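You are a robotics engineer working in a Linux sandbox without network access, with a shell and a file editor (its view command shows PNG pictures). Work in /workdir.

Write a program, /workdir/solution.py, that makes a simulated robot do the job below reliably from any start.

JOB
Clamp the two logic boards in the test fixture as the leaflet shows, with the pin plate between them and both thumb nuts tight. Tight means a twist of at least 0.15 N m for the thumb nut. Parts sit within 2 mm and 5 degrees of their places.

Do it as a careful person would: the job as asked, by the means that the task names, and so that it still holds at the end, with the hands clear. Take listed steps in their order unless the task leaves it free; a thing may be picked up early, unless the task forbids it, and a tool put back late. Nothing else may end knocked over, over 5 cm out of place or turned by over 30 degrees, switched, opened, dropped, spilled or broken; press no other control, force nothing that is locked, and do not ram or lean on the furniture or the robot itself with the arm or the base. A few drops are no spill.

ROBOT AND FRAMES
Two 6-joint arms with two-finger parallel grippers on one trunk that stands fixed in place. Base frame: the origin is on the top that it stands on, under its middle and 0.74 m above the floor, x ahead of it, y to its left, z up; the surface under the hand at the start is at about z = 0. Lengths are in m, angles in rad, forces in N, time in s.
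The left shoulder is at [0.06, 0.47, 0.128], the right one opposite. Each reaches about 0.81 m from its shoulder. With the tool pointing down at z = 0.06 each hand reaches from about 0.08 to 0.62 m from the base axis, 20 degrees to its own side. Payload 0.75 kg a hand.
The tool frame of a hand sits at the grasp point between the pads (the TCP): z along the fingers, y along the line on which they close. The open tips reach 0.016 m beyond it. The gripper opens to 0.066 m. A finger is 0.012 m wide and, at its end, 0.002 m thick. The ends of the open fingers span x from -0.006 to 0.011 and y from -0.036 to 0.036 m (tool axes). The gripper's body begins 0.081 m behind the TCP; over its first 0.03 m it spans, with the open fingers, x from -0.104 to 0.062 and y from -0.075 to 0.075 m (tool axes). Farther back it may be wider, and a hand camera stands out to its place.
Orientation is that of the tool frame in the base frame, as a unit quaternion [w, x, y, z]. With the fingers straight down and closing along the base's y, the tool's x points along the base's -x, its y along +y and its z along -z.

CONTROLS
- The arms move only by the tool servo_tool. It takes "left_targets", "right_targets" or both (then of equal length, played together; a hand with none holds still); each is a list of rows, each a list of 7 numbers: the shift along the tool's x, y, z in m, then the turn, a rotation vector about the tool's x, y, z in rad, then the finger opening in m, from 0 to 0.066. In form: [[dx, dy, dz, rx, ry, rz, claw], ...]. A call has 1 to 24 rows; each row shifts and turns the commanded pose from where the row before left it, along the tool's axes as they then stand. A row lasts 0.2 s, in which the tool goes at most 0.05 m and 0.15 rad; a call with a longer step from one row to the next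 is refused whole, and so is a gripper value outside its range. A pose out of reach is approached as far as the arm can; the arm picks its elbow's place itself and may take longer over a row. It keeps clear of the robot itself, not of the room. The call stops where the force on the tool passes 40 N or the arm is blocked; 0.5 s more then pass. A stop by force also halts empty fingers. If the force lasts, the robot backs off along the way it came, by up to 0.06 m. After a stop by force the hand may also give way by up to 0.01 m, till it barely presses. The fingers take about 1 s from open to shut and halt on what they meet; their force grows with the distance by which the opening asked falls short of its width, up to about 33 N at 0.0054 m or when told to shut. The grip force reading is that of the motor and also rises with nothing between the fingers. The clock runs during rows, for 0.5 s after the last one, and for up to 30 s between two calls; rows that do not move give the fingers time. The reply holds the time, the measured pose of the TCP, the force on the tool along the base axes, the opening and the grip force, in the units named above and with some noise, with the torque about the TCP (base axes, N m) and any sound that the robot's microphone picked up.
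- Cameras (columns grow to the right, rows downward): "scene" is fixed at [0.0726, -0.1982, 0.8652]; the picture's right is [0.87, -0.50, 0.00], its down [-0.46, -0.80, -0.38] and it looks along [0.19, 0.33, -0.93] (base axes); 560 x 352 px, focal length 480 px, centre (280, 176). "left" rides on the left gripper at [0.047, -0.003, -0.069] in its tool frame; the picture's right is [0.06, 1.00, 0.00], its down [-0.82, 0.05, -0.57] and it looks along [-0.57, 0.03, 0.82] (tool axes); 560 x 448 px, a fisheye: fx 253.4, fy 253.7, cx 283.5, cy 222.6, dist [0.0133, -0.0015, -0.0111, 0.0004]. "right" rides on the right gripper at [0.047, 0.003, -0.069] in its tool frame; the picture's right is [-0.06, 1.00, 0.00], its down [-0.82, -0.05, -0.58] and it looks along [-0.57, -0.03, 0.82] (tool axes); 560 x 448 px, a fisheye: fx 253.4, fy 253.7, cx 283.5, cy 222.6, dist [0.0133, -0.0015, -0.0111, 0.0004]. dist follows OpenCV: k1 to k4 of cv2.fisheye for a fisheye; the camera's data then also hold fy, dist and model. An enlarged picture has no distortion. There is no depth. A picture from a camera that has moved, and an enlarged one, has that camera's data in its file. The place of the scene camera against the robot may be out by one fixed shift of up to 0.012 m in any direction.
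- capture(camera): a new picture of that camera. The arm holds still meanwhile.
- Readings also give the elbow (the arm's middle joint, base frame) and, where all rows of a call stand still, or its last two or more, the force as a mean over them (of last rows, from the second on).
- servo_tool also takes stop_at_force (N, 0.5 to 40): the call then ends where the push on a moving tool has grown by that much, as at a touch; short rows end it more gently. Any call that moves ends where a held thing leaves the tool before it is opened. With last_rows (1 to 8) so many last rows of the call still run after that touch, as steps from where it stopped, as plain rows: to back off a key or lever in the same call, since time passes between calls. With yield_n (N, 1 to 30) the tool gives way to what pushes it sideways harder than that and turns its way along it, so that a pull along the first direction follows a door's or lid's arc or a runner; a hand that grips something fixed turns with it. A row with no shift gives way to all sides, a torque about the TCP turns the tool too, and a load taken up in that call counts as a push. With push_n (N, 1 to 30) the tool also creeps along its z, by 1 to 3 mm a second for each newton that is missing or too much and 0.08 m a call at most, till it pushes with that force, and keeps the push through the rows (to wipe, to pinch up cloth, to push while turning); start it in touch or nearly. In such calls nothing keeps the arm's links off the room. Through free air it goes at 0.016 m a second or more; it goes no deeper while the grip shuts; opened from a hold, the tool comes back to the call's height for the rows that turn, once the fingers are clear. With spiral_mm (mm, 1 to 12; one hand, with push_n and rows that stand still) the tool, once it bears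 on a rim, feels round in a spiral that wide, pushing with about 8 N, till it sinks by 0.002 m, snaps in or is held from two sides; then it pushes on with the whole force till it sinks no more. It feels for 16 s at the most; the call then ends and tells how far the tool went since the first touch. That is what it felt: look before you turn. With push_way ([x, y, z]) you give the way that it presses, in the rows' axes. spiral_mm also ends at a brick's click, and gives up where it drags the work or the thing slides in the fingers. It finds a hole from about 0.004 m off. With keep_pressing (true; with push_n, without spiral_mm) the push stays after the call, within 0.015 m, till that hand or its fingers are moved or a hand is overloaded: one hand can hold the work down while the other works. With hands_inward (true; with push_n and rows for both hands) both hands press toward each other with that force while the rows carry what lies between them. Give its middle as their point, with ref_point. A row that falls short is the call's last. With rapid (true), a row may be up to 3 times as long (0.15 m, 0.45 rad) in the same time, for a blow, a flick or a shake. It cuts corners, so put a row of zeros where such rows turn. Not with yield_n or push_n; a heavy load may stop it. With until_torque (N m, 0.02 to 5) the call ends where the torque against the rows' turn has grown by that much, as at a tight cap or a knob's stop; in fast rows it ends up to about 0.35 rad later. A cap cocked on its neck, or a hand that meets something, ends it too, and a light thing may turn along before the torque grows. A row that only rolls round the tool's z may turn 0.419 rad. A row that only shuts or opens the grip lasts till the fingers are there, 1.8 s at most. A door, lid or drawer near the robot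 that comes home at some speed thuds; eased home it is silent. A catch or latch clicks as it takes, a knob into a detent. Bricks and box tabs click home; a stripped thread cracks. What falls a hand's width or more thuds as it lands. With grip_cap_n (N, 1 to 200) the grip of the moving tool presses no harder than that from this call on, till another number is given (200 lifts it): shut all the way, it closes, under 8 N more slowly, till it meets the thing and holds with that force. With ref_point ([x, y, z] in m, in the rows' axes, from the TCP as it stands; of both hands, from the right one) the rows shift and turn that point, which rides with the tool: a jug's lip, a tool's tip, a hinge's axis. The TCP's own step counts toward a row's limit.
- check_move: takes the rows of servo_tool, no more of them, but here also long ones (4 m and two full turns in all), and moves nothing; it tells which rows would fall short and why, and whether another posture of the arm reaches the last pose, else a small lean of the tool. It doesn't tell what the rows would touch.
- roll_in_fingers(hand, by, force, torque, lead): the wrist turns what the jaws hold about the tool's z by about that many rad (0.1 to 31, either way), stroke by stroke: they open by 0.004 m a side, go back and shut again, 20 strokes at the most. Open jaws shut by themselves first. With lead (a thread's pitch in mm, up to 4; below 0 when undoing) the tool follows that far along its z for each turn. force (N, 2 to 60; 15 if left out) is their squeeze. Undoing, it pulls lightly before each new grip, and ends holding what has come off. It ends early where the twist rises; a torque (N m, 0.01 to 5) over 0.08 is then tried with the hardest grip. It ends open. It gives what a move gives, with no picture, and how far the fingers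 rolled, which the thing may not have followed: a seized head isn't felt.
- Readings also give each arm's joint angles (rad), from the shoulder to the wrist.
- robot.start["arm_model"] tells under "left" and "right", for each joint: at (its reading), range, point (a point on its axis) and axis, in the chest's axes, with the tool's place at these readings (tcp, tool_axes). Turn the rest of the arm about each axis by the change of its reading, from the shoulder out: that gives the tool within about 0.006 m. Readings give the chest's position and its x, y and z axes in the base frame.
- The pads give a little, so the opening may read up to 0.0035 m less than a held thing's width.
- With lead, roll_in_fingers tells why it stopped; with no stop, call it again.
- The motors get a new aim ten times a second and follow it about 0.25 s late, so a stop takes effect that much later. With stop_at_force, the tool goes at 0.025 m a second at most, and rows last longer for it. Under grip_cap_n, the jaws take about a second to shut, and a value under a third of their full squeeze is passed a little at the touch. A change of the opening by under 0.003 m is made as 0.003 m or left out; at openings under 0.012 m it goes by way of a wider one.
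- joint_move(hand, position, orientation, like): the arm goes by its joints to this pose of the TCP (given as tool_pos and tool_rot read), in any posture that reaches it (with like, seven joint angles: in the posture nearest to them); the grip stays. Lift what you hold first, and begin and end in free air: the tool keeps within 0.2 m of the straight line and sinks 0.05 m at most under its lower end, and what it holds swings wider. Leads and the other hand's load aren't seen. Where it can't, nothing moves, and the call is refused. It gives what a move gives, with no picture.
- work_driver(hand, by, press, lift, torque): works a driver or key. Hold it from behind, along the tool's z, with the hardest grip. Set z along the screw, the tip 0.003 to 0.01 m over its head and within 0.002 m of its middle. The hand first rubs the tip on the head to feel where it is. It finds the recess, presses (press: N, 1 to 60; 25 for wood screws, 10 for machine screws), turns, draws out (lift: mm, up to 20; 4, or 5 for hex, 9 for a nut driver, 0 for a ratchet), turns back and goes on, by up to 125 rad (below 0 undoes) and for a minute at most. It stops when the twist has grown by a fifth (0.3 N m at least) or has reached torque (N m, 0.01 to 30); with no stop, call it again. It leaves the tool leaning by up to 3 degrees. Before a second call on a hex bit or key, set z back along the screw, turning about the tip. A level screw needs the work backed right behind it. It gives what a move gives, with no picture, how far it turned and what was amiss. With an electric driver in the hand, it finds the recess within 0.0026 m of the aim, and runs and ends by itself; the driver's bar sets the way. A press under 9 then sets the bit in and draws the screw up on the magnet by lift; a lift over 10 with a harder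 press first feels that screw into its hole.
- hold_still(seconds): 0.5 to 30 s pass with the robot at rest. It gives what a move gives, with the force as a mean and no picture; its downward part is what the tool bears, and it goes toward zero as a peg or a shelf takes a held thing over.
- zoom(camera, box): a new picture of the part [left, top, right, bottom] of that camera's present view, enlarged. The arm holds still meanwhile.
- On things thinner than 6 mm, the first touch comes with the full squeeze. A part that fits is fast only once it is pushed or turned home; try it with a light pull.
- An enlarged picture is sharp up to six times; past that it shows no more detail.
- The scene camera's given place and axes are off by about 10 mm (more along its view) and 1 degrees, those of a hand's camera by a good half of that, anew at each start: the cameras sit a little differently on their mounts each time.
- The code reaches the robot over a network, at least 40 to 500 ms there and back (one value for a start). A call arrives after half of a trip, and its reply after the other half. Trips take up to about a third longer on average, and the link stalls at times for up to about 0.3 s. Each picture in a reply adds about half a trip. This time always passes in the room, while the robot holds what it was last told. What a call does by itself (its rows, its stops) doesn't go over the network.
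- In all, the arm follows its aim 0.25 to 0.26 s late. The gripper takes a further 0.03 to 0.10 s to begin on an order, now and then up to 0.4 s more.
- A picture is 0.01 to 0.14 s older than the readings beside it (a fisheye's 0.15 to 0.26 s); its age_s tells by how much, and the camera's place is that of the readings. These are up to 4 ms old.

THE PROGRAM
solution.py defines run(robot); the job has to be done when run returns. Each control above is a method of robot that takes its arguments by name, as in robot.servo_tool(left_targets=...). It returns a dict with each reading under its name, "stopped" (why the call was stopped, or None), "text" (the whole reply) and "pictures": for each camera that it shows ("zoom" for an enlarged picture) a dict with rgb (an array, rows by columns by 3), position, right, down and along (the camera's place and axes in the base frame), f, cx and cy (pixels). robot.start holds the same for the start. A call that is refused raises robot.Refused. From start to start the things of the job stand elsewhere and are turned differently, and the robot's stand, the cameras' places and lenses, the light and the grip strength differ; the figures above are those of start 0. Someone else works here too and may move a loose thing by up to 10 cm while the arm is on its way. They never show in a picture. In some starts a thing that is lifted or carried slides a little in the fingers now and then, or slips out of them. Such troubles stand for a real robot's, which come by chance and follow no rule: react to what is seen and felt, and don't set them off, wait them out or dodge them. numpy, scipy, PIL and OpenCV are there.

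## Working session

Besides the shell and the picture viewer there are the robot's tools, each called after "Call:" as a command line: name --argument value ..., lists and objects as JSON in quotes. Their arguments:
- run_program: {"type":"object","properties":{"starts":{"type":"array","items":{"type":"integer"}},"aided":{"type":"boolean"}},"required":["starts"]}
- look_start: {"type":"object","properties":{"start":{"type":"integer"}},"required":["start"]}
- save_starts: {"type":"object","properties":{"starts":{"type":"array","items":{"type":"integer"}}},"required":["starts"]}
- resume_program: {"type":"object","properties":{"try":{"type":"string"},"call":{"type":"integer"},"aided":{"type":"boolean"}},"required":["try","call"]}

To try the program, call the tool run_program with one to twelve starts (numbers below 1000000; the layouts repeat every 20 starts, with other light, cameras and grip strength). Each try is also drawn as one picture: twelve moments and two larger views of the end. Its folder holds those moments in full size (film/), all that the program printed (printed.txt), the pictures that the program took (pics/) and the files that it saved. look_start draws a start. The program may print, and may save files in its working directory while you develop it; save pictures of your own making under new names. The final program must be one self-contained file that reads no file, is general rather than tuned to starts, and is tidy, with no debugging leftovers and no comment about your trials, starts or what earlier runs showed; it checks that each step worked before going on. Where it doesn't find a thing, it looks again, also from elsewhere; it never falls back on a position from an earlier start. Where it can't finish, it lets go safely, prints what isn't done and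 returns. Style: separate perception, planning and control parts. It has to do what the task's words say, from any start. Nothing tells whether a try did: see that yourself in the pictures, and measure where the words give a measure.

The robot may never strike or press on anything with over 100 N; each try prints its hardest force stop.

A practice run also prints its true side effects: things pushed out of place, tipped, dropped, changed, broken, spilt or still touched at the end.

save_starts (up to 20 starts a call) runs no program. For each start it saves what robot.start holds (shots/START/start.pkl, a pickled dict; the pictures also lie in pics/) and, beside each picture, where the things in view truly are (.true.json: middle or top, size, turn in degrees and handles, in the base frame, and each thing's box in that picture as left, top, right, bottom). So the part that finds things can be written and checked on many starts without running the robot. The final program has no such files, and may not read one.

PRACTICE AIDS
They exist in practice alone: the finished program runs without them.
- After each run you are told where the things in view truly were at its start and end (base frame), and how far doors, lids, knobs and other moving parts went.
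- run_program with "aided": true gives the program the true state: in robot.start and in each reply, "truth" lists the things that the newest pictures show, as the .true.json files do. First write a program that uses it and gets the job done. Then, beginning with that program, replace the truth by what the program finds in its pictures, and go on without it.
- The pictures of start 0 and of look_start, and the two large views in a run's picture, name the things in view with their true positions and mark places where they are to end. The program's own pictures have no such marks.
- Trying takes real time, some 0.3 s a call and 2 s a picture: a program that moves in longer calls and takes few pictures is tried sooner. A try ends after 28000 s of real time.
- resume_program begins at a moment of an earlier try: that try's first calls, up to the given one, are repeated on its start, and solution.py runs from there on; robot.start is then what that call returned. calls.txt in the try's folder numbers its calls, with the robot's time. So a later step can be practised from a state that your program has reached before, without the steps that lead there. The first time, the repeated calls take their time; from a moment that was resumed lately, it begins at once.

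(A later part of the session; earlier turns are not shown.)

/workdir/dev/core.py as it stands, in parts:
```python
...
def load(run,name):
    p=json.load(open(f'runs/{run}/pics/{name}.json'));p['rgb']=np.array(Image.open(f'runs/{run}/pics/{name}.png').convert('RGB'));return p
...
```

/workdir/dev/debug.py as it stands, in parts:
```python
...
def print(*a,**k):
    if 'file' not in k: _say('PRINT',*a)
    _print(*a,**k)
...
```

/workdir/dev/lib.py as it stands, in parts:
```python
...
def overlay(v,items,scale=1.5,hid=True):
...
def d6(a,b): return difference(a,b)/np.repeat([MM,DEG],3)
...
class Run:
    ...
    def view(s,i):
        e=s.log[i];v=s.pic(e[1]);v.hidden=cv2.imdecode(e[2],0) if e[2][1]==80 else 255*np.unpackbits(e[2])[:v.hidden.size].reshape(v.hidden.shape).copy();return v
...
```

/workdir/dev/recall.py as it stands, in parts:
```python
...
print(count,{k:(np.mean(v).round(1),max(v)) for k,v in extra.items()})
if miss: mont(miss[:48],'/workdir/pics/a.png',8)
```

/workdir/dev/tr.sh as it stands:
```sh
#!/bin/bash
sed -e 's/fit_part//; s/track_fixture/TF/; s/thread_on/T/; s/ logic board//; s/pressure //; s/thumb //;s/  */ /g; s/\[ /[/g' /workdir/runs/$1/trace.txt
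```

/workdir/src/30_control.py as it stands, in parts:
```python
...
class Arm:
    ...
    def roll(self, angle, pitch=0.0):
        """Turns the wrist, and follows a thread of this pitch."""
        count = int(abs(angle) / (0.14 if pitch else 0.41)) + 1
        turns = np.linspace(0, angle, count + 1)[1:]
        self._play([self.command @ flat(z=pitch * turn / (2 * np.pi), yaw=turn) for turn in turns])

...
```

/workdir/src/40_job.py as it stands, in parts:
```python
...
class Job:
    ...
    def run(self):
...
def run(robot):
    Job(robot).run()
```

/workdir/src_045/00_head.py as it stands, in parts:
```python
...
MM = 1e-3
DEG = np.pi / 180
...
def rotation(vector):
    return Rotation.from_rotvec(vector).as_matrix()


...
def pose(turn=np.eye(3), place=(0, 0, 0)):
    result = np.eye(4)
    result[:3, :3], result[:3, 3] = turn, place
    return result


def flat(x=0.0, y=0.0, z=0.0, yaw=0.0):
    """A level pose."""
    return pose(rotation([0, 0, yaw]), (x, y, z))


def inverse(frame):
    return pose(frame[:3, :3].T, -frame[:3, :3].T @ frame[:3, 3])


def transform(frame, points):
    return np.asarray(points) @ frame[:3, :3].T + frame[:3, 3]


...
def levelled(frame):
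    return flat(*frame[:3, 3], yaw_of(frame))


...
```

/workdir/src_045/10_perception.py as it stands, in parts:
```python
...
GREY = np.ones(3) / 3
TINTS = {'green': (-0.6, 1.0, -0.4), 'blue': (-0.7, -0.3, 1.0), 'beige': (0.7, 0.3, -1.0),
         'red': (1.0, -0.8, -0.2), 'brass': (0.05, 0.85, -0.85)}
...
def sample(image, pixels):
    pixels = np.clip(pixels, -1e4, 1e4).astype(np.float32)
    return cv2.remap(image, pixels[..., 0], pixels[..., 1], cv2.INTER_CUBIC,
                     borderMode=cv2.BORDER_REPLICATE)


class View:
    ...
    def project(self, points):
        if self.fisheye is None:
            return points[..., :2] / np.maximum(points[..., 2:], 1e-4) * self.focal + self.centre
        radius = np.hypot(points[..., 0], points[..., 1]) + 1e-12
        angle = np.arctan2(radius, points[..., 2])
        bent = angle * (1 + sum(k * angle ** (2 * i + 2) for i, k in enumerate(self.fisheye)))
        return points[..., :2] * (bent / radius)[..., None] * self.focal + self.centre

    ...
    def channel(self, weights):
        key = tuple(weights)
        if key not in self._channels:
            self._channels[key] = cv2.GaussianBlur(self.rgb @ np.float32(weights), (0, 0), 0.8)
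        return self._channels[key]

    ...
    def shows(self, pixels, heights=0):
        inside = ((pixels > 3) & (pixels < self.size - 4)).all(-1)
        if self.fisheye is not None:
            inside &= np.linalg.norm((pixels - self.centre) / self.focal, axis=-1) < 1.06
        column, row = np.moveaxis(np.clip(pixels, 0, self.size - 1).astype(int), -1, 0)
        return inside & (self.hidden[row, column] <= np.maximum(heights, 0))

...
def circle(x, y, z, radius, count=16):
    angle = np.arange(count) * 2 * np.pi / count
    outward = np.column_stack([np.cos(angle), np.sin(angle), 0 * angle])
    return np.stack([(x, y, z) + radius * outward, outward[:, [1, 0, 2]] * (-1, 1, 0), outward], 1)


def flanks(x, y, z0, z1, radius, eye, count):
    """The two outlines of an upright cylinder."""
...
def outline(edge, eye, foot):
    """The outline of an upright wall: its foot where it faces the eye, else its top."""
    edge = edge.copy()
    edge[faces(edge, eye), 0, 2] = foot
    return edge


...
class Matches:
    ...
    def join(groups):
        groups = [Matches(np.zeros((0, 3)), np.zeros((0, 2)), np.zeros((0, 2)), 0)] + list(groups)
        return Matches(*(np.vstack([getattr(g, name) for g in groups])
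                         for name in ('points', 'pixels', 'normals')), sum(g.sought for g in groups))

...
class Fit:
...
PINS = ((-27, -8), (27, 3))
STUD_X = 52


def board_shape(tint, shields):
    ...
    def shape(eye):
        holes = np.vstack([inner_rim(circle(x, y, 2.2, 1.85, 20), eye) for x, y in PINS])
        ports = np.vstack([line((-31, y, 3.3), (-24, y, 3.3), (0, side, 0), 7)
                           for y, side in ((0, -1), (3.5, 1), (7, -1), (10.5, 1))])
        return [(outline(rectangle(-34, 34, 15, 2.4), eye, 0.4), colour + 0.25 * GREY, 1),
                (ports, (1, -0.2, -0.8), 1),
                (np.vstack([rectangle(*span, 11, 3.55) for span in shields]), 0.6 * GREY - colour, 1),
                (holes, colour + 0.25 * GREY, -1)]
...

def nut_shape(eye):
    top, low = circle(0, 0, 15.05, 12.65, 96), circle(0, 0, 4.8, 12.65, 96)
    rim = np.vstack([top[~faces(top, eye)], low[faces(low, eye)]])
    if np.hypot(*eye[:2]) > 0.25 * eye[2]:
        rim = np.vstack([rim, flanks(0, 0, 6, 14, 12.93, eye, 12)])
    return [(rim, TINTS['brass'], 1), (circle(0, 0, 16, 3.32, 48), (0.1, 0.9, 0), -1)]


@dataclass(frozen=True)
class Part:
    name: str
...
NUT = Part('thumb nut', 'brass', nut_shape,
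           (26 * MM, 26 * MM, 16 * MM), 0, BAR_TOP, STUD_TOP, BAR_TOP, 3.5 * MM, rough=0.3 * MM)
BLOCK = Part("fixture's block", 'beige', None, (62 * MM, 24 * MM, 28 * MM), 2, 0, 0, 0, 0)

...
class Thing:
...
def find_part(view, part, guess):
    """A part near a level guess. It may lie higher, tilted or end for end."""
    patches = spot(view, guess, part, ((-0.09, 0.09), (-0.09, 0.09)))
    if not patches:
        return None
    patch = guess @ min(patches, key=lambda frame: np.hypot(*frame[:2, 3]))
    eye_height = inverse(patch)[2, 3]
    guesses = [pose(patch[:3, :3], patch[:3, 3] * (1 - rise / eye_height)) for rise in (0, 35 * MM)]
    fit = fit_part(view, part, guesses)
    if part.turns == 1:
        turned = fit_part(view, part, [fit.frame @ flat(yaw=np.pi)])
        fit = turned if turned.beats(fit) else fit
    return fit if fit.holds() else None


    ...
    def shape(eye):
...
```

```bash
cd /workdir && for r in 049_start8 050_start2; do dev/tr.sh $r | awk '/INJECT nut/{c++} c>=1' | grep -E "INJECT|search/identify|PRINT" | head -32 | cut -c1-150; echo; done; grep -n "" runs/050_start2/calls.txt | sed -n '1,6p'; ls dev
```

```text
INJECT nut -80 0 0 30
PRINT nut: INJECTED at -80 0 0
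 #162 pic162@688 approach/search/identify/find_part: nut [-2. -1.5 -9.4 -0.8 0.9 -0. ] n=126 share=0.88
INJECT nut -20 0 0 54
PRINT nut: INJECTED at -20 0 0
 #167 pic168@716 approach/search/identify/find_part: nut [-50.8 2.7 56.9 -9. 7.8 1.7] n=117 share=0.70
 #168 pic171@721 approach/search/identify/find_part: nut [21.9 8.9 -30.5 -30.1 -21.8 3.7] n=72 share=0.43
 #169 pic173@724 approach/search/identify/find_part: nut [-50. 29.8 -65. -8.5 -6.9 -1.7] n=116 share=0.69
 #170 pic175@727 approach/search/identify/find_part: nut [-40.8 7.2 56.6 -15.8 13.6 3.1] n=89 share=0.63
 #171 pic179@733 approach/search/identify/find_part: nut [-29.3 1.1 -56.7 -0.7 -4.5 -0.9] n=64 share=0.38
 #172 pic180@734 approach/search/identify/find_part: nut [-0.5 26.5 -55.6 -10.3 6.7 1.8] n=64 share=0.38
 #173 pic182@737 approach/search/identify/find_part: nut [27.6 3.3 -35.8 12.1 -3.1 -0.7] n=60 share=0.36
 #174 pic183@738 approach/search/identify/find_part: nut [14. 3.9 -16.9 13.7 11.2 0. ] n=46 share=0.27
 #175 pic184@739 approach/search/identify/find_part: nut [24.7 -7.8 42.5 0.4 -0.9 0. ] n=153 share=0.91
 #176 pic185@740 approach/search/identify/find_part: nut [30.9 -4.7 -36.3 20.1 -19.8 4.5] n=57 share=0.34
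 #177 pic189@746 approach/search/identify/find_part: nut [51.9 -6. -54. 2.8 9.3 -0.3] n=113 share=0.67
 #178 pic190@747 approach/search/identify/find_part: nut [57.7 10.3 -52.9 17.9 5.9 1.8] n=69 share=0.41
 #179 pic191@748 approach/search/identify/find_part: nut [73.3 2.7 -86.9 12.6 12.8 3.3] n=106 share=0.63
PRINT nut: the thumb nut is nowhere to be seen
 #180 pic194@753 approach/search/identify/find_part: nut [9.3 4.5 -13.9 -11.3 -29.4 -2.2] n=60 share=0.36
 #181 pic195@754 approach/search/identify/find_part: nut [2. 27.5 -52.1 -3.3 -2.5 4.4] n=70 share=0.42
 #182 pic197@757 approach/search/identify/find_part: nut [26.9 0.3 -38.6 12.5 -3.9 -0.6] n=59 share=0.35
 #183 pic198@758 approach/search/identify/find_part: nut [34.8 -4. -41.8 18.7 -15.9 4.7] n=58 share=0.35
 #184 pic199@759 approach/search/identify/find_part: nut [49.1 10.3 -49. 27.1 5.2 2.9] n=61 share=0.36
 #185 pic200@760 approach/search/identify/find_part: nut [25.7 1.6 42.9 0.8 -0.3 -0. ] n=147 share=0.88
 #186 pic203@765 approach/search/identify/find_part: nut [-58.6 44.6 -81.4 7.7 -15.4 -4.6] n=110 share=0.65
 #187 pic204@766 approach/search/identify/find_part: nut [-45.7 16.3 -50.4 -5.6 -7.8 4.6] n=115 share=0.68
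 #188 pic205@767 approach/search/identify/find_part: nut [60.7 2.4 -53.7 19.7 2.9 0.6] n=69 share=0.41
 #189 pic206@768 approach/search/identify/find_part: nut [73.4 -2.4 -86.1 13.7 11.6 4. ] n=105 share=0.62
 #190 pic209@774 approach/search/identify/find_part: nut [-48.1 16.2 57. -8.3 9.8 2. ] n=116 share=0.69
 #191 pic211@777 approach/search/identify/find_part: nut [-3.1 -4.1 -16.1 -28.3 -2.4 0.4] n=60 share=0.36
 #192 pic213@780 approach/search/identify/find_part: nut [-10.6 -7.1 -17.1 3.7 5.1 -0.1] n=50 share=0.30

INJECT nut 80 0 0 30
PRINT nut: INJECTED at 80 0 0
 #202 pic213@909 approach/search/identify/find_part: nut [10.1 -0.7 -0.6 -17.3 -3.2 -0. ] n=44 share=0.26
 #203 pic215@911 approach/search/identify/find_part: nut [-51.1 -4.9 54.6 -12. 12.5 2.4] n=60 share=0.72
 #204 pic216@912 approach/search/identify/find_part: nut [-16.6 7. -17.1 11.3 7.7 0.2] n=74 share=0.44
 #205 pic218@915 approach/search/identify/find_part: nut [39.1 -11.3 -33.4 -22.3 -1.8 4. ] n=55 share=0.33
 #206 pic219@916 approach/search/identify/find_part: nut [-14.6 -1.2 14.5 -5.4 -0.7 -0. ] n=87 share=0.52
 #207 pic220@917 approach/search/identify/find_part: nut [-27.4 -12. 47.3 1. 0.3 0. ] n=149 share=0.89
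 #208 pic222@920 approach/search/identify/find_part: nut [13.1 -11.5 5.3 -27.8 6.2 -1.2] n=53 share=0.32
 #209 pic225@924 approach/search/identify/find_part: nut [13.6 -5.5 22.3 6.5 -27.1 1.3] n=70 share=0.42
 #210 pic226@925 approach/search/identify/find_part: nut [-63.6 -0.7 -84.5 -0.9 -17.3 -0.1] n=117 share=0.70
 #211 pic227@926 approach/search/identify/find_part: nut [-23. 38.9 -49.6 -3.1 -11.5 -3.2] n=116 share=0.69
 #212 pic234@935 approach/search/identify/find_part: nut [2.3 -7.4 -5.6 1.9 25.7 -0.4] n=58 share=0.35
 #213 pic235@936 approach/search/identify/find_part: nut [1.1 -2.9 -0.7 10.9 3.3 0.6] n=54 share=0.32
 #214 pic236@937 approach/search/identify/find_part: nut [-23.7 -3.2 44. -0.3 1.2 -0. ] n=113 share=0.86
 #215 pic239@942 approach/search/identify/find_part: nut [12.1 1.6 -28.7 -25.5 -0.9 0.2] n=59 share=0.35
 #216 pic240@943 approach/search/identify/find_part: nut [5.2 -19.7 42.8 1.1 -0.4 -0.1] n=139 share=0.83
 #217 pic241@944 approach/search/identify/find_part: nut [-9.5 -6.4 -22.4 -5.8 -27.2 -1.1] n=48 share=0.29
 #218 pic242@945 approach/search/identify/find_part: nut [-11. 27.3 -47.9 -18.9 6.2 0.2] n=48 share=0.29
 #219 pic243@946 approach/search/identify/find_part: nut [10.4 12.5 -33.9 -16.6 -22. -3.3] n=65 share=0.39
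 #220 pic244@947 approach/search/identify/find_part: nut [0.3 -23.1 -84.7 -8.3 21.3 12.6] n=82 share=0.49
 #221 pic245@948 approach/search/identify/find_part: nut [35.4 4.9 45.1 -19.2 -6. 1.2] n=110 share=0.65
 #222 pic247@951 approach/search/identify/find_part: nut [18.1 -9.2 -29.2 -22.6 8. -1.6] n=58 share=0.35
 #223 pic248@952 approach/search/identify/find_part: nut [20.8 3.3 -36.7 3.7 4.5 0. ] n=57 share=0.34
 #224 pic249@953 approach/search/identify/find_part: nut [65. 14.1 -64.1 20.3 8.1 5.2] n=71 share=0.42
 #225 pic250@954 approach/search/identify/find_part: nut [-8.1 0.8 -18.2 6.4 -6.7 -0.1] n=57 share=0.34
 #226 pic251@955 approach/search/identify/find_part: nut [46.4 5. 53.1 0.1 2.2 -0. ] n=159 share=0.95
 #227 pic252@956 approach/search/identify/find_part: nut [-1.2 7.1 3.8 50.1 7.6 1.5] n=81 share=0.48
 #228 pic254@959 approach/search/identify/find_part: nut [-2.8 27.1 -91. -18.9 -3.3 -4.8] n=80 share=0.48
 #229 pic256@962 approach/search/identify/find_part: nut [10.6 -10.2 -15.4 -5.1 0. 0.2] n=66 share=0.39
 #230 pic257@963 approach/search/identify/find_part: nut [5.7 67.1 -96. -21. -1.1 0.4] n=107 share=0.64
 #231 pic258@964 approach/search/identify/find_part: nut [52.8 28.2 -69.1 8.7 16.5 4.7] n=100 share=0.60

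1:1 1.3 s joint_move
2:2 3.2 s joint_move
3:3 7.1 s servo_tool
4:4 7.4 s capture
5:5 7.7 s zoom
6:6 8.5 s zoom
a7.py
a7b.py
a7c.py
a8.py
acq.pkl
acq_res.pkl
acq_v1.py
acq_v2.py
acqshow.py
acqstat.py
around.py
ba0.py
ba1.py
ba2.py
ba3.py
ba4.py
ba5.py
ba6.py
bands.py
barturn.py
base.py
beside.py
build.sh
core.py
debug.py
drift.py
e1.pkl
exp1.py
exp2.py
exp3.py
exp4.py
exp5.py
f0.pkl
firstplan.py
fixposes.pkl
fixposes2.pkl
fpstat.py
inject.py
kin.py
kinematics.py
lagplot.py
leaf.py
lib.py
mixed.py
mont.py
nutstat.py
partposes.pkl
place.py
plot.py
recall.py
recheck.py
refit.py
show.py
src_028
src_v1
t1.py
t2.py
t3.py
t4.py
tfstat.py
tight.sh
toolstat.py
tr.sh
whygrip.py
```

```bash
cd /workdir && cat dev/refit.py; cat dev/inject.py; cat > dev/logpics.py <<'E'
import sys,pickle,cv2,numpy as np
# usage: logpics.py RUN k k k ... [RUN k ...]  -> pics/a.png
out=[];run=None
for a in sys.argv[1:]:
    if '_' in a: run=a;P=pickle.load(open(f'/workdir/runs/{run}/log.pkl','rb'))[0];continue
    im=cv2.imdecode(P[int(a)][0]['png'],1)[...,::-1];k=260/max(im.shape[:2]);im=cv2.resize(im,None,fx=k,fy=k,interpolation=cv2.INTER_AREA)
    o=np.zeros((260,260,3),np.uint8);o[:im.shape[0],:im.shape[1]]=im;cv2.putText(o,run[9:]+' '+a,(3,14),0,.5,(0,255,255));out.append(o)
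while len(out)%6: out.append(out[0]*0)
cv2.imwrite('/workdir/pics/a.png',np.vstack([np.hstack(out[i:i+6]) for i in range(0,len(out),6)]))
E
python3 dev/logpics.py 050_start2 213 216 218 219 222 225 234 235 239 241 242 252 049_start8 171 179 180 182 183 185
```

```text
# re-run logged track_fixture calls with the current code (old logs: masks rebuilt)
exec(open('/workdir/dev/lib.py').read())
for n in sys.argv[1:]:
    r=Run(n);k=0
    for i,e in enumerate(r.log):
        if e[0]=='track_fixture' and len(e[3][2])==3 and 'thread_on' in e[6] and k<4:
            k+=1
            L=Lettering.__new__(Lettering);L.patches=[(c,w,cv2.GaussianBlur(p,(0,0),1.2)) for c,w,p in e[3][0]]
            v=r.view(i);v.hidden[v.hidden<255]=0
            f=track_fixture(v,L,e[3][1],[Thing(PARTS[x],flat(z=PARTS[x].seat)) for x in e[3][2]],e[3][3])
            print(n,i,'old',e[5][1],round(e[5][2],2),d6(e[3][1],e[5][0]).round(1),'new',f.support,round(f.share,2),d6(e[3][1],f.frame).round(1))
# ---- development: lets each part fall once ----
_PHASES=('top','mid')
_DROPPED=set()
_thread_on=Job.thread_on
def _thread_on2(s,plan,lowest):
    hand,part=plan.hand,plan.thing.part
    key=len(s.to_do)
    if key in _DROPPED: return _thread_on(s,plan,lowest)
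    _DROPPED.add(key)
    rng=np.random.default_rng(int(abs(s.hands[0].robot.start['left_tool_pos'][0])*1e4)+key)
    phase=rng.choice(_PHASES);_say('INJECT',part.name,phase)
    def at(h,dx=0,dy=0): return hand.fixture@flat(dx,dy,h)@plan.goal@inverse(s.held)
    if phase=='top': hand.rise()
    elif phase=='mid':
        hand.rise();t=at(part.guide_top+16*MM);t=raised(t,max(hand.ground+TRAVEL_HEIGHT-t[2,3],0))
        steps=hand.chain.path(hand.joints,hand.as_read(t),25*MM);k=max(1,int(len(steps)*rng.uniform(.15,.8)))
        rows=[];c=hand.command
        for j,q in enumerate(steps):
            st=np.round(difference(c,hand._aim(q))/ROW_RESOLUTION)*ROW_RESOLUTION;c=c@nudge(st);rows.append([*st.tolist(),0 if j<k else part.size[1]+8*MM])
        hand._read(hand.robot.servo_tool(**{hand.side+'_targets':rows[:24]}));hand.command=hand.reading;hand.command_known=False
    elif phase=='over': hand.travel(at(part.guide_top+(16 if part.turns else 30)*MM,0,20*MM*(part is BAR)))
    elif phase=='low': hand.travel(at(part.guide_top+6*MM))
    hand.set_opening(part.size[1]+8*MM);hand.robot.hold_still(seconds=1);hand.set_opening(0)
    raise Trouble('INJECTED drop '+phase)
Job.thread_on=_thread_on2
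```

View /workdir/pics/a.png

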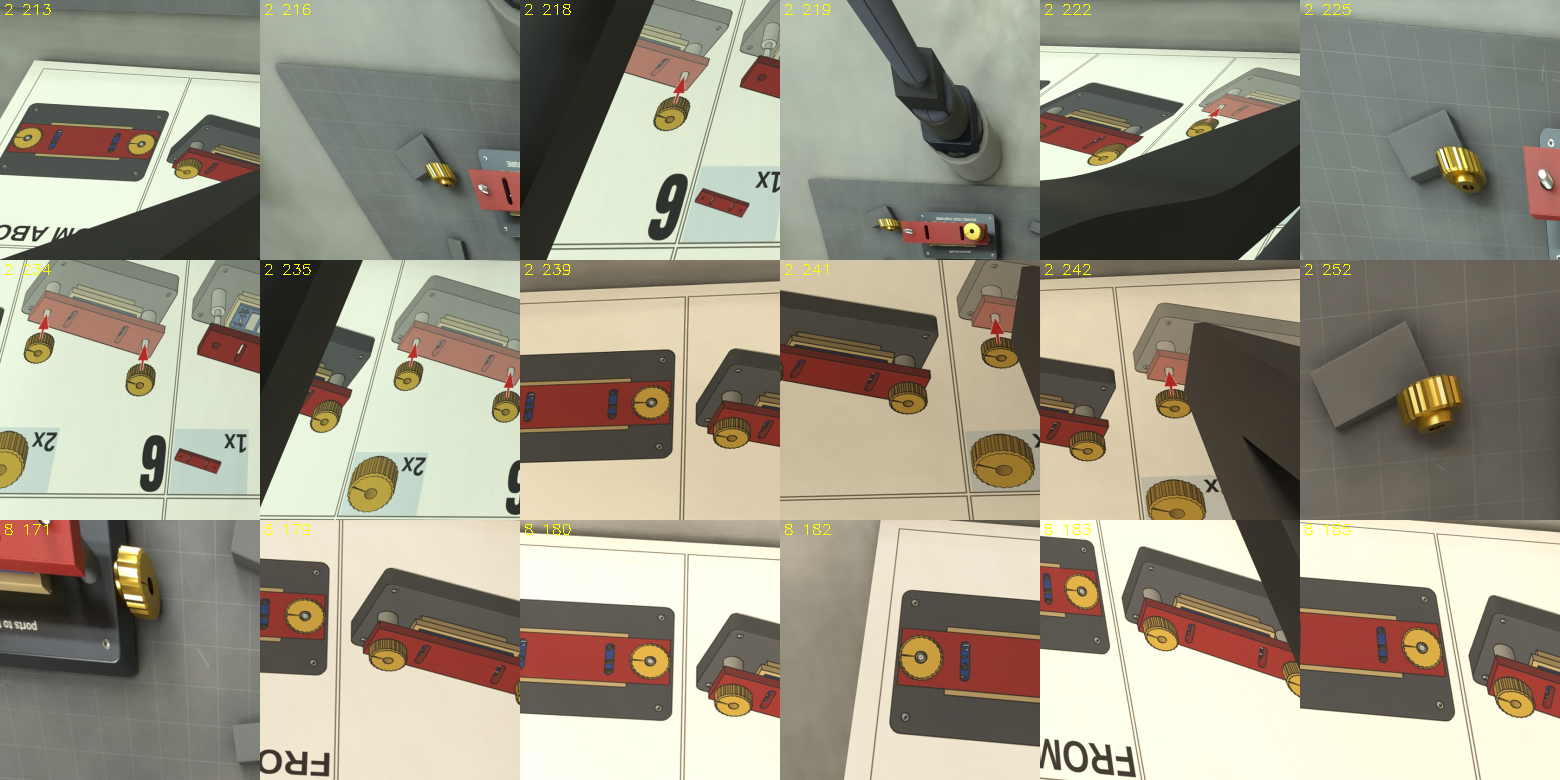

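```bash
cd /workdir && rm -rf src_050 && cp -r src src_050 && cat dev/lib.py && python3 - <<'E'
p='src/10_perception.py'
s=open(p).read()
old=s[s.index('def nut_shape(eye):'):s.index('@dataclass(frozen=True)\nclass Part')]
new='''def nut_shape(eye, low=4.8, top=15.05):
    rim = outline(circle(0, 0, top, 12.65, 96), eye, low)
    if np.hypot(*eye[:2]) > 0.25 * eye[2]:
        rim = np.vstack([rim, flanks(0, 0, low + 1.2, top - 1.05, 12.93, eye, 12)])
    return [(rim, TINTS['brass'], 1), (circle(0, 0, 16, 3.32, 48), BORE, -1)]


def upturned_nut_shape(eye):
    return nut_shape(eye, 0.95, 11.2) + [(circle(0, 0, 16, 8, 48), GREY, 0)]


def nut_on_edge_shape(eye):
    """The outline of wheel and collar, and the bore if it shows. The nut's top faces along x."""
    lying = pose(rotation([0, np.pi / 2, 0]), (-10.25, 0, 12.8))
    eye = transform(inverse(lying), eye)
    rims = [circle(0, 0, z, radius, 64) + np.outer((0, 0, 1), (0, 0, way))
            for z, radius, way in ((15.6, 12.4, 1), (4.7, 12.4, -1), (0, 8, -1))]
    edge = np.vstack(rims + [flanks(0, 0, 6, 14, 12.8, eye, 14), flanks(0, 0, 0.5, 4, 8, eye, 4)])
    beside = edge[:, :1] + 0.2 * edge[:, 2:]
    x, y, z = np.moveaxis(beside + np.linspace(-30, 30, 80)[:, None] * (beside - eye) / np.linalg.norm(eye), 2, 0)
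    groups = [(edge[~((z > 0) & (z < 15.6) & (np.hypot(x, y) < np.where(z < 4.7, 8, 12.4))).any(1)], TINTS['brass'], 1)]
    if abs(eye[2] - 8) > 0.35 * np.linalg.norm(eye):
        groups.append((circle(0, 0, 16 * (eye[2] > 8), 3.32, 24), BORE, -1))
    return [(edge @ lying[:3, :3].T + np.outer((1, 0, 0), lying[:3, 3]), *look) for edge, *look in groups]


'''
s=s.replace(old,new)
s=s.replace("""STUD_X = 52
""","""STUD_X = 52
BORE = (0.1, 0.9, 0)        # the channel weights in which a nut's bore shows best
""")
s=s.replace("""BLOCK = Part("fixture's block\"""","""UPTURNED_NUT = replace(NUT, shape=upturned_nut_shape)
NUT_ON_EDGE = replace(NUT, shape=nut_on_edge_shape, size=(26 * MM,) * 3, turns=1, grip_height=10 * MM)
BLOCK = Part("fixture's block\"""")
s=s.replace("""    guesses = [pose(patch[:3, :3], patch[:3, 3] * (1 - rise / eye_height)) for rise in (0, 35 * MM)]
""","""    guesses = [pose(patch[:3, :3], patch[:3, 3] * (1 - rise / eye_height)) @ flat(yaw=yaw * DEG)
               for rise, yaw in product((0, 35 * MM), range(0, 360, 30) if part is NUT_ON_EDGE else [0])]
""")
open(p,'w').write(s)
E
dev/build.sh
```

```text
import sys,pickle,json,glob,os
sys.path.insert(0,'/workdir/dev')
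for f in sorted(glob.glob('/workdir/src/[0-9]*.py')): exec(compile(open(f).read(),f,'exec'))
from mont import mont
np.set_printoptions(suppress=True,linewidth=170,precision=2)
def toolpose(r,h):
    q=r[h+'_tool_rot'];return pose(Rotation.from_quat([q[1],q[2],q[3],q[0]]).as_matrix(),r[h+'_tool_pos'])
def overlay(v,items,scale=1.5,hid=True):
    img=np.clip(v.rgb,0,255)
    if hid: img=np.where(v.hidden[...,None]>0,img*.8+[30,0,0],img)
    img=cv2.resize(np.clip(img,0,255).astype(np.uint8),None,fx=scale,fy=scale,interpolation=cv2.INTER_CUBIC)
    for shape,T in items:
        for e in shape(inverse(T)[:3,3]/MM):
            for p in v.project(transform(T,e[0][:,0]*MM)):
                if np.all(np.abs(p)<1e4): cv2.circle(img,tuple(int(round(((c+.5)*scale-.5)*16)) for c in p),12,(255,0,255),-1,cv2.LINE_AA,4)
    return img
def d6(a,b): return difference(a,b)/np.repeat([MM,DEG],3)
PARTS={p.name:p for p in (GREEN,PLATE,BLUE,BAR,NUT)}
class Run:
    def __init__(s,name):
        s.pics,s.log,s.calls,s.moves=pickle.load(open(f'/workdir/runs/{name}/log.pkl','rb'))
    def pic(s,k):
        p,g=s.pics[k];return View({**p,'rgb':cv2.imdecode(p['png'],1)},g)
    def view(s,i):
        e=s.log[i];v=s.pic(e[1]);v.hidden=cv2.imdecode(e[2],0) if e[2][1]==80 else 255*np.unpackbits(e[2])[:v.hidden.size].reshape(v.hidden.shape).copy();return v
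    def shape(s,i):
        e=s.log[i]
        if e[0]=='fit_part': return PARTS[e[3][0]].shape
        if e[0]=='find_tool': return lambda eye:[(finger_edges(e[3][1]),GREY,1)]
        if e[0]=='track_fixture': return fixture_shape([PARTS[n if isinstance(n,str) else n[0]] for n in e[3][2]])
        return fixture_shape(())
    def img(s,i,scale=1,hid=True):
        e=s.log[i];im=overlay(s.view(i),[(s.shape(j),f[5][0]) for j,f in enumerate(s.log) if f[1]==e[1] and j<=i],scale,hid)
        cv2.putText(im,f'#{i} {e[5][2]:.2f} {e[6][-30:]}',(3,14),0,.5,(255,255,0));return im
```

```bash
cd /workdir && cat dev/mont.py && cat > dev/fallen.py <<'E'
exec(open('/workdir/dev/lib.py').read())
import time
# usage: fallen.py RUN idx idx ... : fits the three postures on logged find_part pictures
ims=[]
for a in sys.argv[1:]:
    if '_' in a: r=Run(a);name=a;continue
    i=int(a);e=r.log[i];v=r.view(i);g=e[3][1][0]
    # level the guess with the camera's given pose
    g=inverse(v.given)@levelled(v.given@g) if 'find_part' not in e[6] else g
    res=[]
    for part in (NUT,UPTURNED_NUT,NUT_ON_EDGE):
        t=time.time();f=find_part(v,part,g);res.append((part,f,time.time()-t))
    print(name,i,' | '.join('-' +f' {t:.1f}s' if f is None else f'n={f.support} s={f.share:.2f} d={d6(g,f.frame).round(0)} {t:.1f}s' for p,f,t in res))
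    ok=[x for x in res if x[1] is not None]
    best=max(ok,key=lambda x:x[1].share) if ok else None
    im=overlay(v,[(best[0].shape,best[1].frame)] if best else [],1.5,False)
    c=(v.project(transform(best[1].frame if best else g,(0,0,.01)))*1.5).astype(int);h=int(1.5*v.focal[0]*.024/g[2,3])
    im=cv2.getRectSubPix(im,(2*h,2*h),tuple(map(float,c)));ims.append(cv2.resize(im,(300,300),interpolation=cv2.INTER_CUBIC))
while len(ims)%6: ims.append(ims[0]*0)
cv2.imwrite('/workdir/pics/a.png',np.vstack([np.hstack(ims[i:i+6]) for i in range(0,len(ims),6)])[...,::-1])
E
python3 dev/fallen.py 050_start2 204 206 209 227 049_start8 168 049_start18 163 164 165 168 171 172 183 191 143 144
```

```text
import sys,numpy as np
from PIL import Image, ImageDraw
def mont(files,out,cols=3,rot=0,w=None,label=True):
    ims=[(Image.open(f).convert('RGB') if isinstance(f,str) else Image.fromarray(f)).rotate(rot,expand=True) for f in files]
    if w: ims=[i.resize((w,int(i.height*w/i.width)),Image.LANCZOS) for i in ims]
    W=max(i.width for i in ims);H=max(i.height for i in ims)
    rows=(len(ims)+cols-1)//cols
    M=Image.new('RGB',(W*cols,H*rows))
    for k,i in enumerate(ims):
        if label and isinstance(files[k],str): ImageDraw.Draw(i).text((3,3),files[k].split('/')[-1],fill=(255,255,0))
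        M.paste(i,(k%cols*W,k//cols*H))
    M.save(out)
if __name__=='__main__':
    mont(sys.argv[5:],sys.argv[1],int(sys.argv[2]),int(sys.argv[3]),int(sys.argv[4]) or None)
050_start2 204 - 0.4s | - 0.4s | n=115 s=0.91 d=[ -7.   3. -11.  -6.  -4. 104.] 1.0s
050_start2 206 - 0.3s | - 0.4s | n=123 s=0.83 d=[  2.  -1.  -3.   2.   3. -74.] 0.9s
050_start2 209 - 0.3s | - 0.5s | n=117 s=0.80 d=[-1.  3. -3.  0. -1. 90.] 0.4s
050_start2 227 n=112 s=0.67 d=[-1.  6.  3. 58.  7.  1.] 0.4s | - 0.5s | n=99 s=0.79 d=[  0.  -1.  -2.  -0.   1. -85.] 3.7s
049_start8 168 - 0.4s | - 0.5s | n=108 s=0.76 d=[  2.   3. -13. -18.  14. -93.] 4.0s
049_start18 163 n=101 s=0.60 d=[  9.  -3. -17.   3.  -1.   0.] 0.3s | n=181 s=0.84 d=[  9.  -3. -14.   1.   1.  -0.] 0.0s | n=78 s=0.63 d=[  6.  -0.  -5. -18.  -5. 157.] 3.9s
049_start18 164 n=137 s=0.82 d=[ -1.  -3. -18.   9.   6. -90.] 0.0s | n=168 s=0.78 d=[ -1.  -4. -14.   2.   2. -90.] 0.5s | n=97 s=0.69 d=[   0.   -2.  -20.   21.   11. -117.] 4.2s
049_start18 165 n=142 s=0.85 d=[ -0.   2.   0.  11.   4. -45.] 0.0s | n=174 s=0.81 d=[ -0.   1.   3.   3.   2. -44.] 0.2s | n=90 s=0.63 d=[ -0.   3.  -4.  18. -18.  92.] 4.3s
049_start18 168 n=138 s=0.82 d=[  1.  -1.  -2.   4. -11. -90.] 0.0s | n=171 s=0.79 d=[  0.   0.   1.   2.  -3. -90.] 0.6s | n=86 s=0.70 d=[   8.    2.   -4.   87.   -6. -147.] 4.6s
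049_start18 171 n=132 s=0.79 d=[  2.   0.   2.   5.  -6. -71.] 0.4s | n=159 s=0.74 d=[  1.   0.   6.   1.  -1. -72.] 0.5s | n=92 s=0.67 d=[  5.   5.   2.  11. -27.  44.] 4.7s
049_start18 172 n=111 s=0.66 d=[  8.  -1.  14.   0. -12. -14.] 0.4s | n=186 s=0.86 d=[-10.   0. -14.  -0.  -2.   1.] 0.0s | n=90 s=0.73 d=[ -2.  -3. -15. -49.  24. 164.] 4.3s
049_start18 183 n=117 s=0.70 d=[-7. -3. 13. -3. 12. 10.] 0.4s | n=188 s=0.87 d=[ 10.   3. -14.   0.   2.  27.] 0.0s | n=92 s=0.75 d=[   4.   -5.  -14.  -37.  -40. -146.] 4.4s
049_start18 191 n=135 s=0.80 d=[  2.   1.   2.   5. -10.   8.] 0.2s | n=170 s=0.79 d=[-5. -3. -8.  0. -2.  0.] 0.5s | n=91 s=0.65 d=[ -13.   -9.  -35.   14.    5. -150.] 4.6s
049_start18 143 n=121 s=0.84 d=[ -0.   0.   7.   2. -10.   0.] 0.0s | n=134 s=0.70 d=[ -1.   0.  11.   2. -11.  -2.] 0.6s | n=85 s=0.61 d=[-6. -0.  6. -0. 21. -1.] 4.9s
049_start18 144 n=123 s=0.85 d=[ 2.  2. -8.  3. -5. 18.] 0.1s | n=127 s=0.66 d=[ 2.  2. -2.  4. -7. 18.] 0.6s | n=101 s=0.72 d=[-6.  2. -6.  6. 36.  3.] 5.0s
```

View /workdir/pics/a.png

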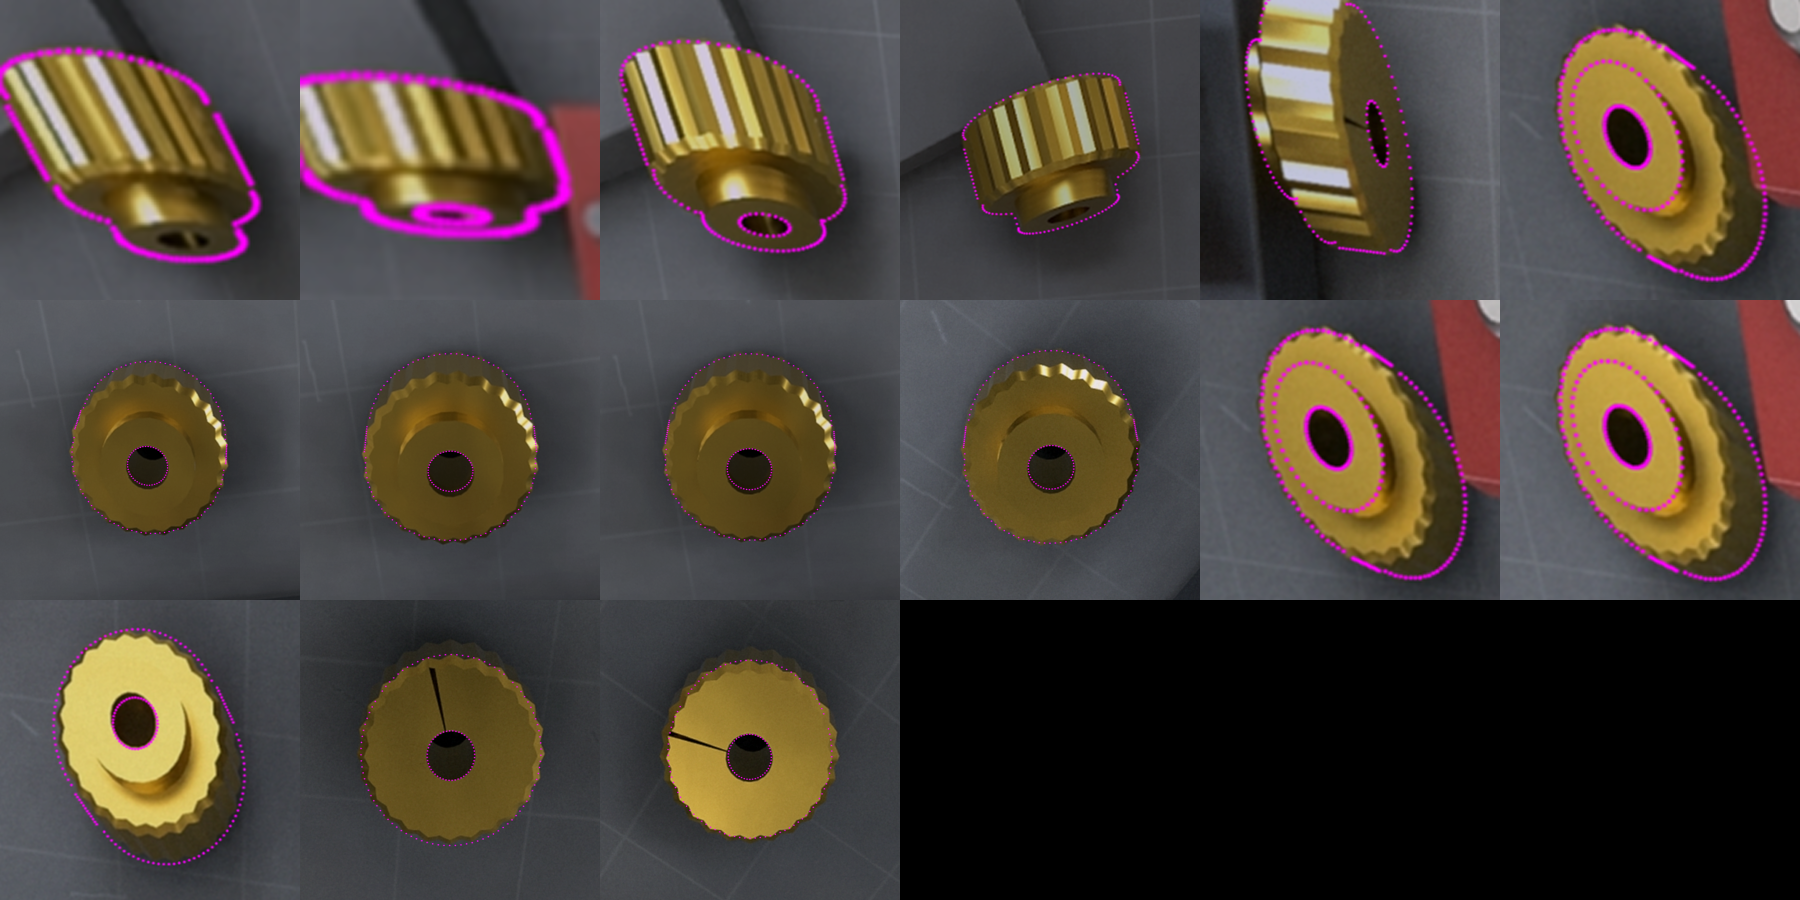

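```bash
cd /workdir && nproc && ls runs/*/log.pkl | wc -l && cat > dev/markstat.py <<'E'
exec(open('/workdir/dev/lib.py').read())
from multiprocessing import Pool
def mark(view,frame):
    rings=np.array([circle(0,0,16,r,360)[:,0] for r in np.arange(5,10.1)])
    shade=sample(view.channel(BORE),view.project(transform(frame,rings*MM))).mean(0)
    return (shade/np.minimum(np.roll(shade,10),np.roll(shade,-10))).min()
def one(f):
    n=f.split('/')[-2]
    try: r=Run(n)
    except Exception: return []
    out=[]
    for i,e in enumerate(r.log):
        if e[0]=='fit_part' and e[3][0]=='thumb nut' and 'identify' in e[6] and e[5][2]>.65 and e[5][1]>=60:
            v=r.view(i);T=e[5][0];w=v.given@T
            if w[0,3]>.36 or w[2,3]>.12 : continue
            out.append((n,i,T[2,3],e[5][2],mark(v,T),w[:3,3],'search' in e[6] or 'survey' in e[6]))
    return out
if __name__=='__main__':
    fs=[f for f in sorted(glob.glob('/workdir/runs/*/log.pkl')) if int(f.split('/')[-2][:3])>=22]
    res=sum(Pool().map(one,fs),[]);pickle.dump(res,open('/workdir/dev/mark.pkl','wb'))
    for far in (True,False):
        m=np.array([x[4] for x in res if x[6]==far and x[0]!='049_start18']);print('far' if far else 'near',len(m),np.percentile(m,[0,5,50,90,95,99,100]))
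    print([ (x[1],round(x[4],2)) for x in res if x[0]=='049_start18'])
    for x in res:
        if x[4]>.8 and x[0]!='049_start18': print(x[0],x[1],round(x[2],3),round(x[3],2),round(x[4],2),x[5]*1e3,x[6])
E
python3 dev/markstat.py 2>&1 | tail -70
```

```text
2
139
far 481 [0.17 0.28 0.48 0.76 0.78 0.98 0.99]
near 256 [0.06 0.1  0.21 0.37 0.96 0.98 0.99]
[(9, np.float32(0.5)), (10, np.float32(0.58)), (140, np.float32(0.18)), (143, np.float32(0.13)), (144, np.float32(0.16)), (163, np.float32(0.99)), (164, np.float32(0.97)), (165, np.float32(0.95)), (168, np.float32(0.95)), (171, np.float32(0.97)), (172, np.float32(0.97)), (173, np.float32(0.98)), (174, np.float32(0.96)), (175, np.float32(0.98)), (176, np.float32(0.97)), (177, np.float32(0.95)), (180, np.float32(0.98)), (188, np.float32(0.29)), (191, np.float32(0.97)), (192, np.float32(0.95)), (193, np.float32(0.96)), (196, np.float32(0.98)), (205, np.float32(0.32)), (207, np.float32(0.98)), (208, np.float32(0.99)), (209, np.float32(0.96)), (212, np.float32(0.97)), (213, np.float32(0.98)), (215, np.float32(0.98)), (216, np.float32(0.96)), (217, np.float32(0.96)), (220, np.float32(0.98))]
026_start1 109 0.316 0.8 0.97 [281.19 -34.06  26.51] True
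026_start1 111 0.171 0.83 0.98 [298.93 -30.75 -12.39] False
026_start1 117 0.313 0.82 0.97 [279.71 -31.74  31.15] True
026_start1 119 0.165 0.9 0.99 [300.61 -31.53 -10.94] False
026_start1 139 0.31 0.85 0.97 [280.29 -32.8   29.42] True
026_start1 140 0.17 0.81 0.98 [299.39 -30.33 -12.56] False
026_start1 143 0.351 0.81 0.99 [301.55 -51.31 -17.88] True
026_start1 145 0.348 0.82 0.97 [301.45 -51.39 -16.82] True
026_start1 146 0.176 0.77 0.94 [277.07 -26.26  -3.46] False
026_start1 147 0.174 0.68 0.99 [283.5  -36.69  -0.56] False
026_start1 149 0.318 0.79 0.98 [281.58 -35.42  23.87] True
026_start1 150 0.164 0.82 0.96 [299.88 -33.18  -7.6 ] False
026_start1 151 0.172 0.69 0.96 [300.87 -34.78  -9.08] False
026_start1 154 0.35 0.8 0.98 [301.27 -51.6  -16.57] True
026_start1 155 0.167 0.74 0.96 [280.04 -35.47   2.46] False
026_start1 156 0.169 0.7 0.96 [281.3  -34.48   1.39] False
026_start1 158 0.312 0.83 0.98 [280.08 -32.79  29.93] True
026_start1 159 0.164 0.8 0.98 [300.35 -34.24  -7.05] False
026_start1 160 0.169 0.76 0.95 [300.55 -35.95  -7.67] False
026_start1 164 0.35 0.81 0.98 [301.39 -51.34 -17.49] True
026_start1 165 0.178 0.77 0.92 [276.57 -26.18  -3.74] False
026_start1 166 0.163 0.71 0.97 [279.42 -30.28   8.38] False
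026_start1 167 0.163 0.73 0.98 [279.31 -29.35   7.81] False
026_start1 169 0.313 0.81 0.97 [280.31 -33.51  28.1 ] True
026_start1 170 0.168 0.83 0.97 [301.46 -30.89 -12.47] False
026_start1 173 0.348 0.84 0.98 [301.72 -51.3  -17.12] True
026_start1 174 0.18 0.75 0.95 [277.21 -25.05  -3.86] False
026_start1 175 0.174 0.67 0.97 [282.71 -37.18  -0.46] False
026_start1 177 0.312 0.79 0.97 [280.98 -33.87  26.96] True
026_start1 178 0.17 0.83 0.98 [299.33 -30.98 -12.09] False
026_start1 181 0.351 0.8 0.97 [301.8  -51.11 -18.37] True
026_start1 182 0.18 0.74 0.96 [276.81 -24.31  -4.88] False
026_start1 183 0.175 0.67 0.94 [283.07 -37.22  -0.83] False
026_start1 185 0.316 0.77 0.97 [281.64 -34.95  23.71] True
026_start1 186 0.172 0.8 0.96 [299.97 -30.24 -13.61] False
026_start1 190 0.351 0.82 0.98 [301.45 -51.28 -17.25] True
026_start1 191 0.169 0.68 0.96 [278.85 -34.79   1.86] False
032_start230 102 0.283 0.95 0.81 [ 203.25 -148.35   23.17] True
042_start13 177 0.265 0.99 0.84 [171.97 170.43  17.06] True
042_start7 594 0.227 0.7 0.81 [212.15  84.72 -12.78] True
048_start13 167 0.266 0.99 0.84 [173.66 168.83  16.94] True
```

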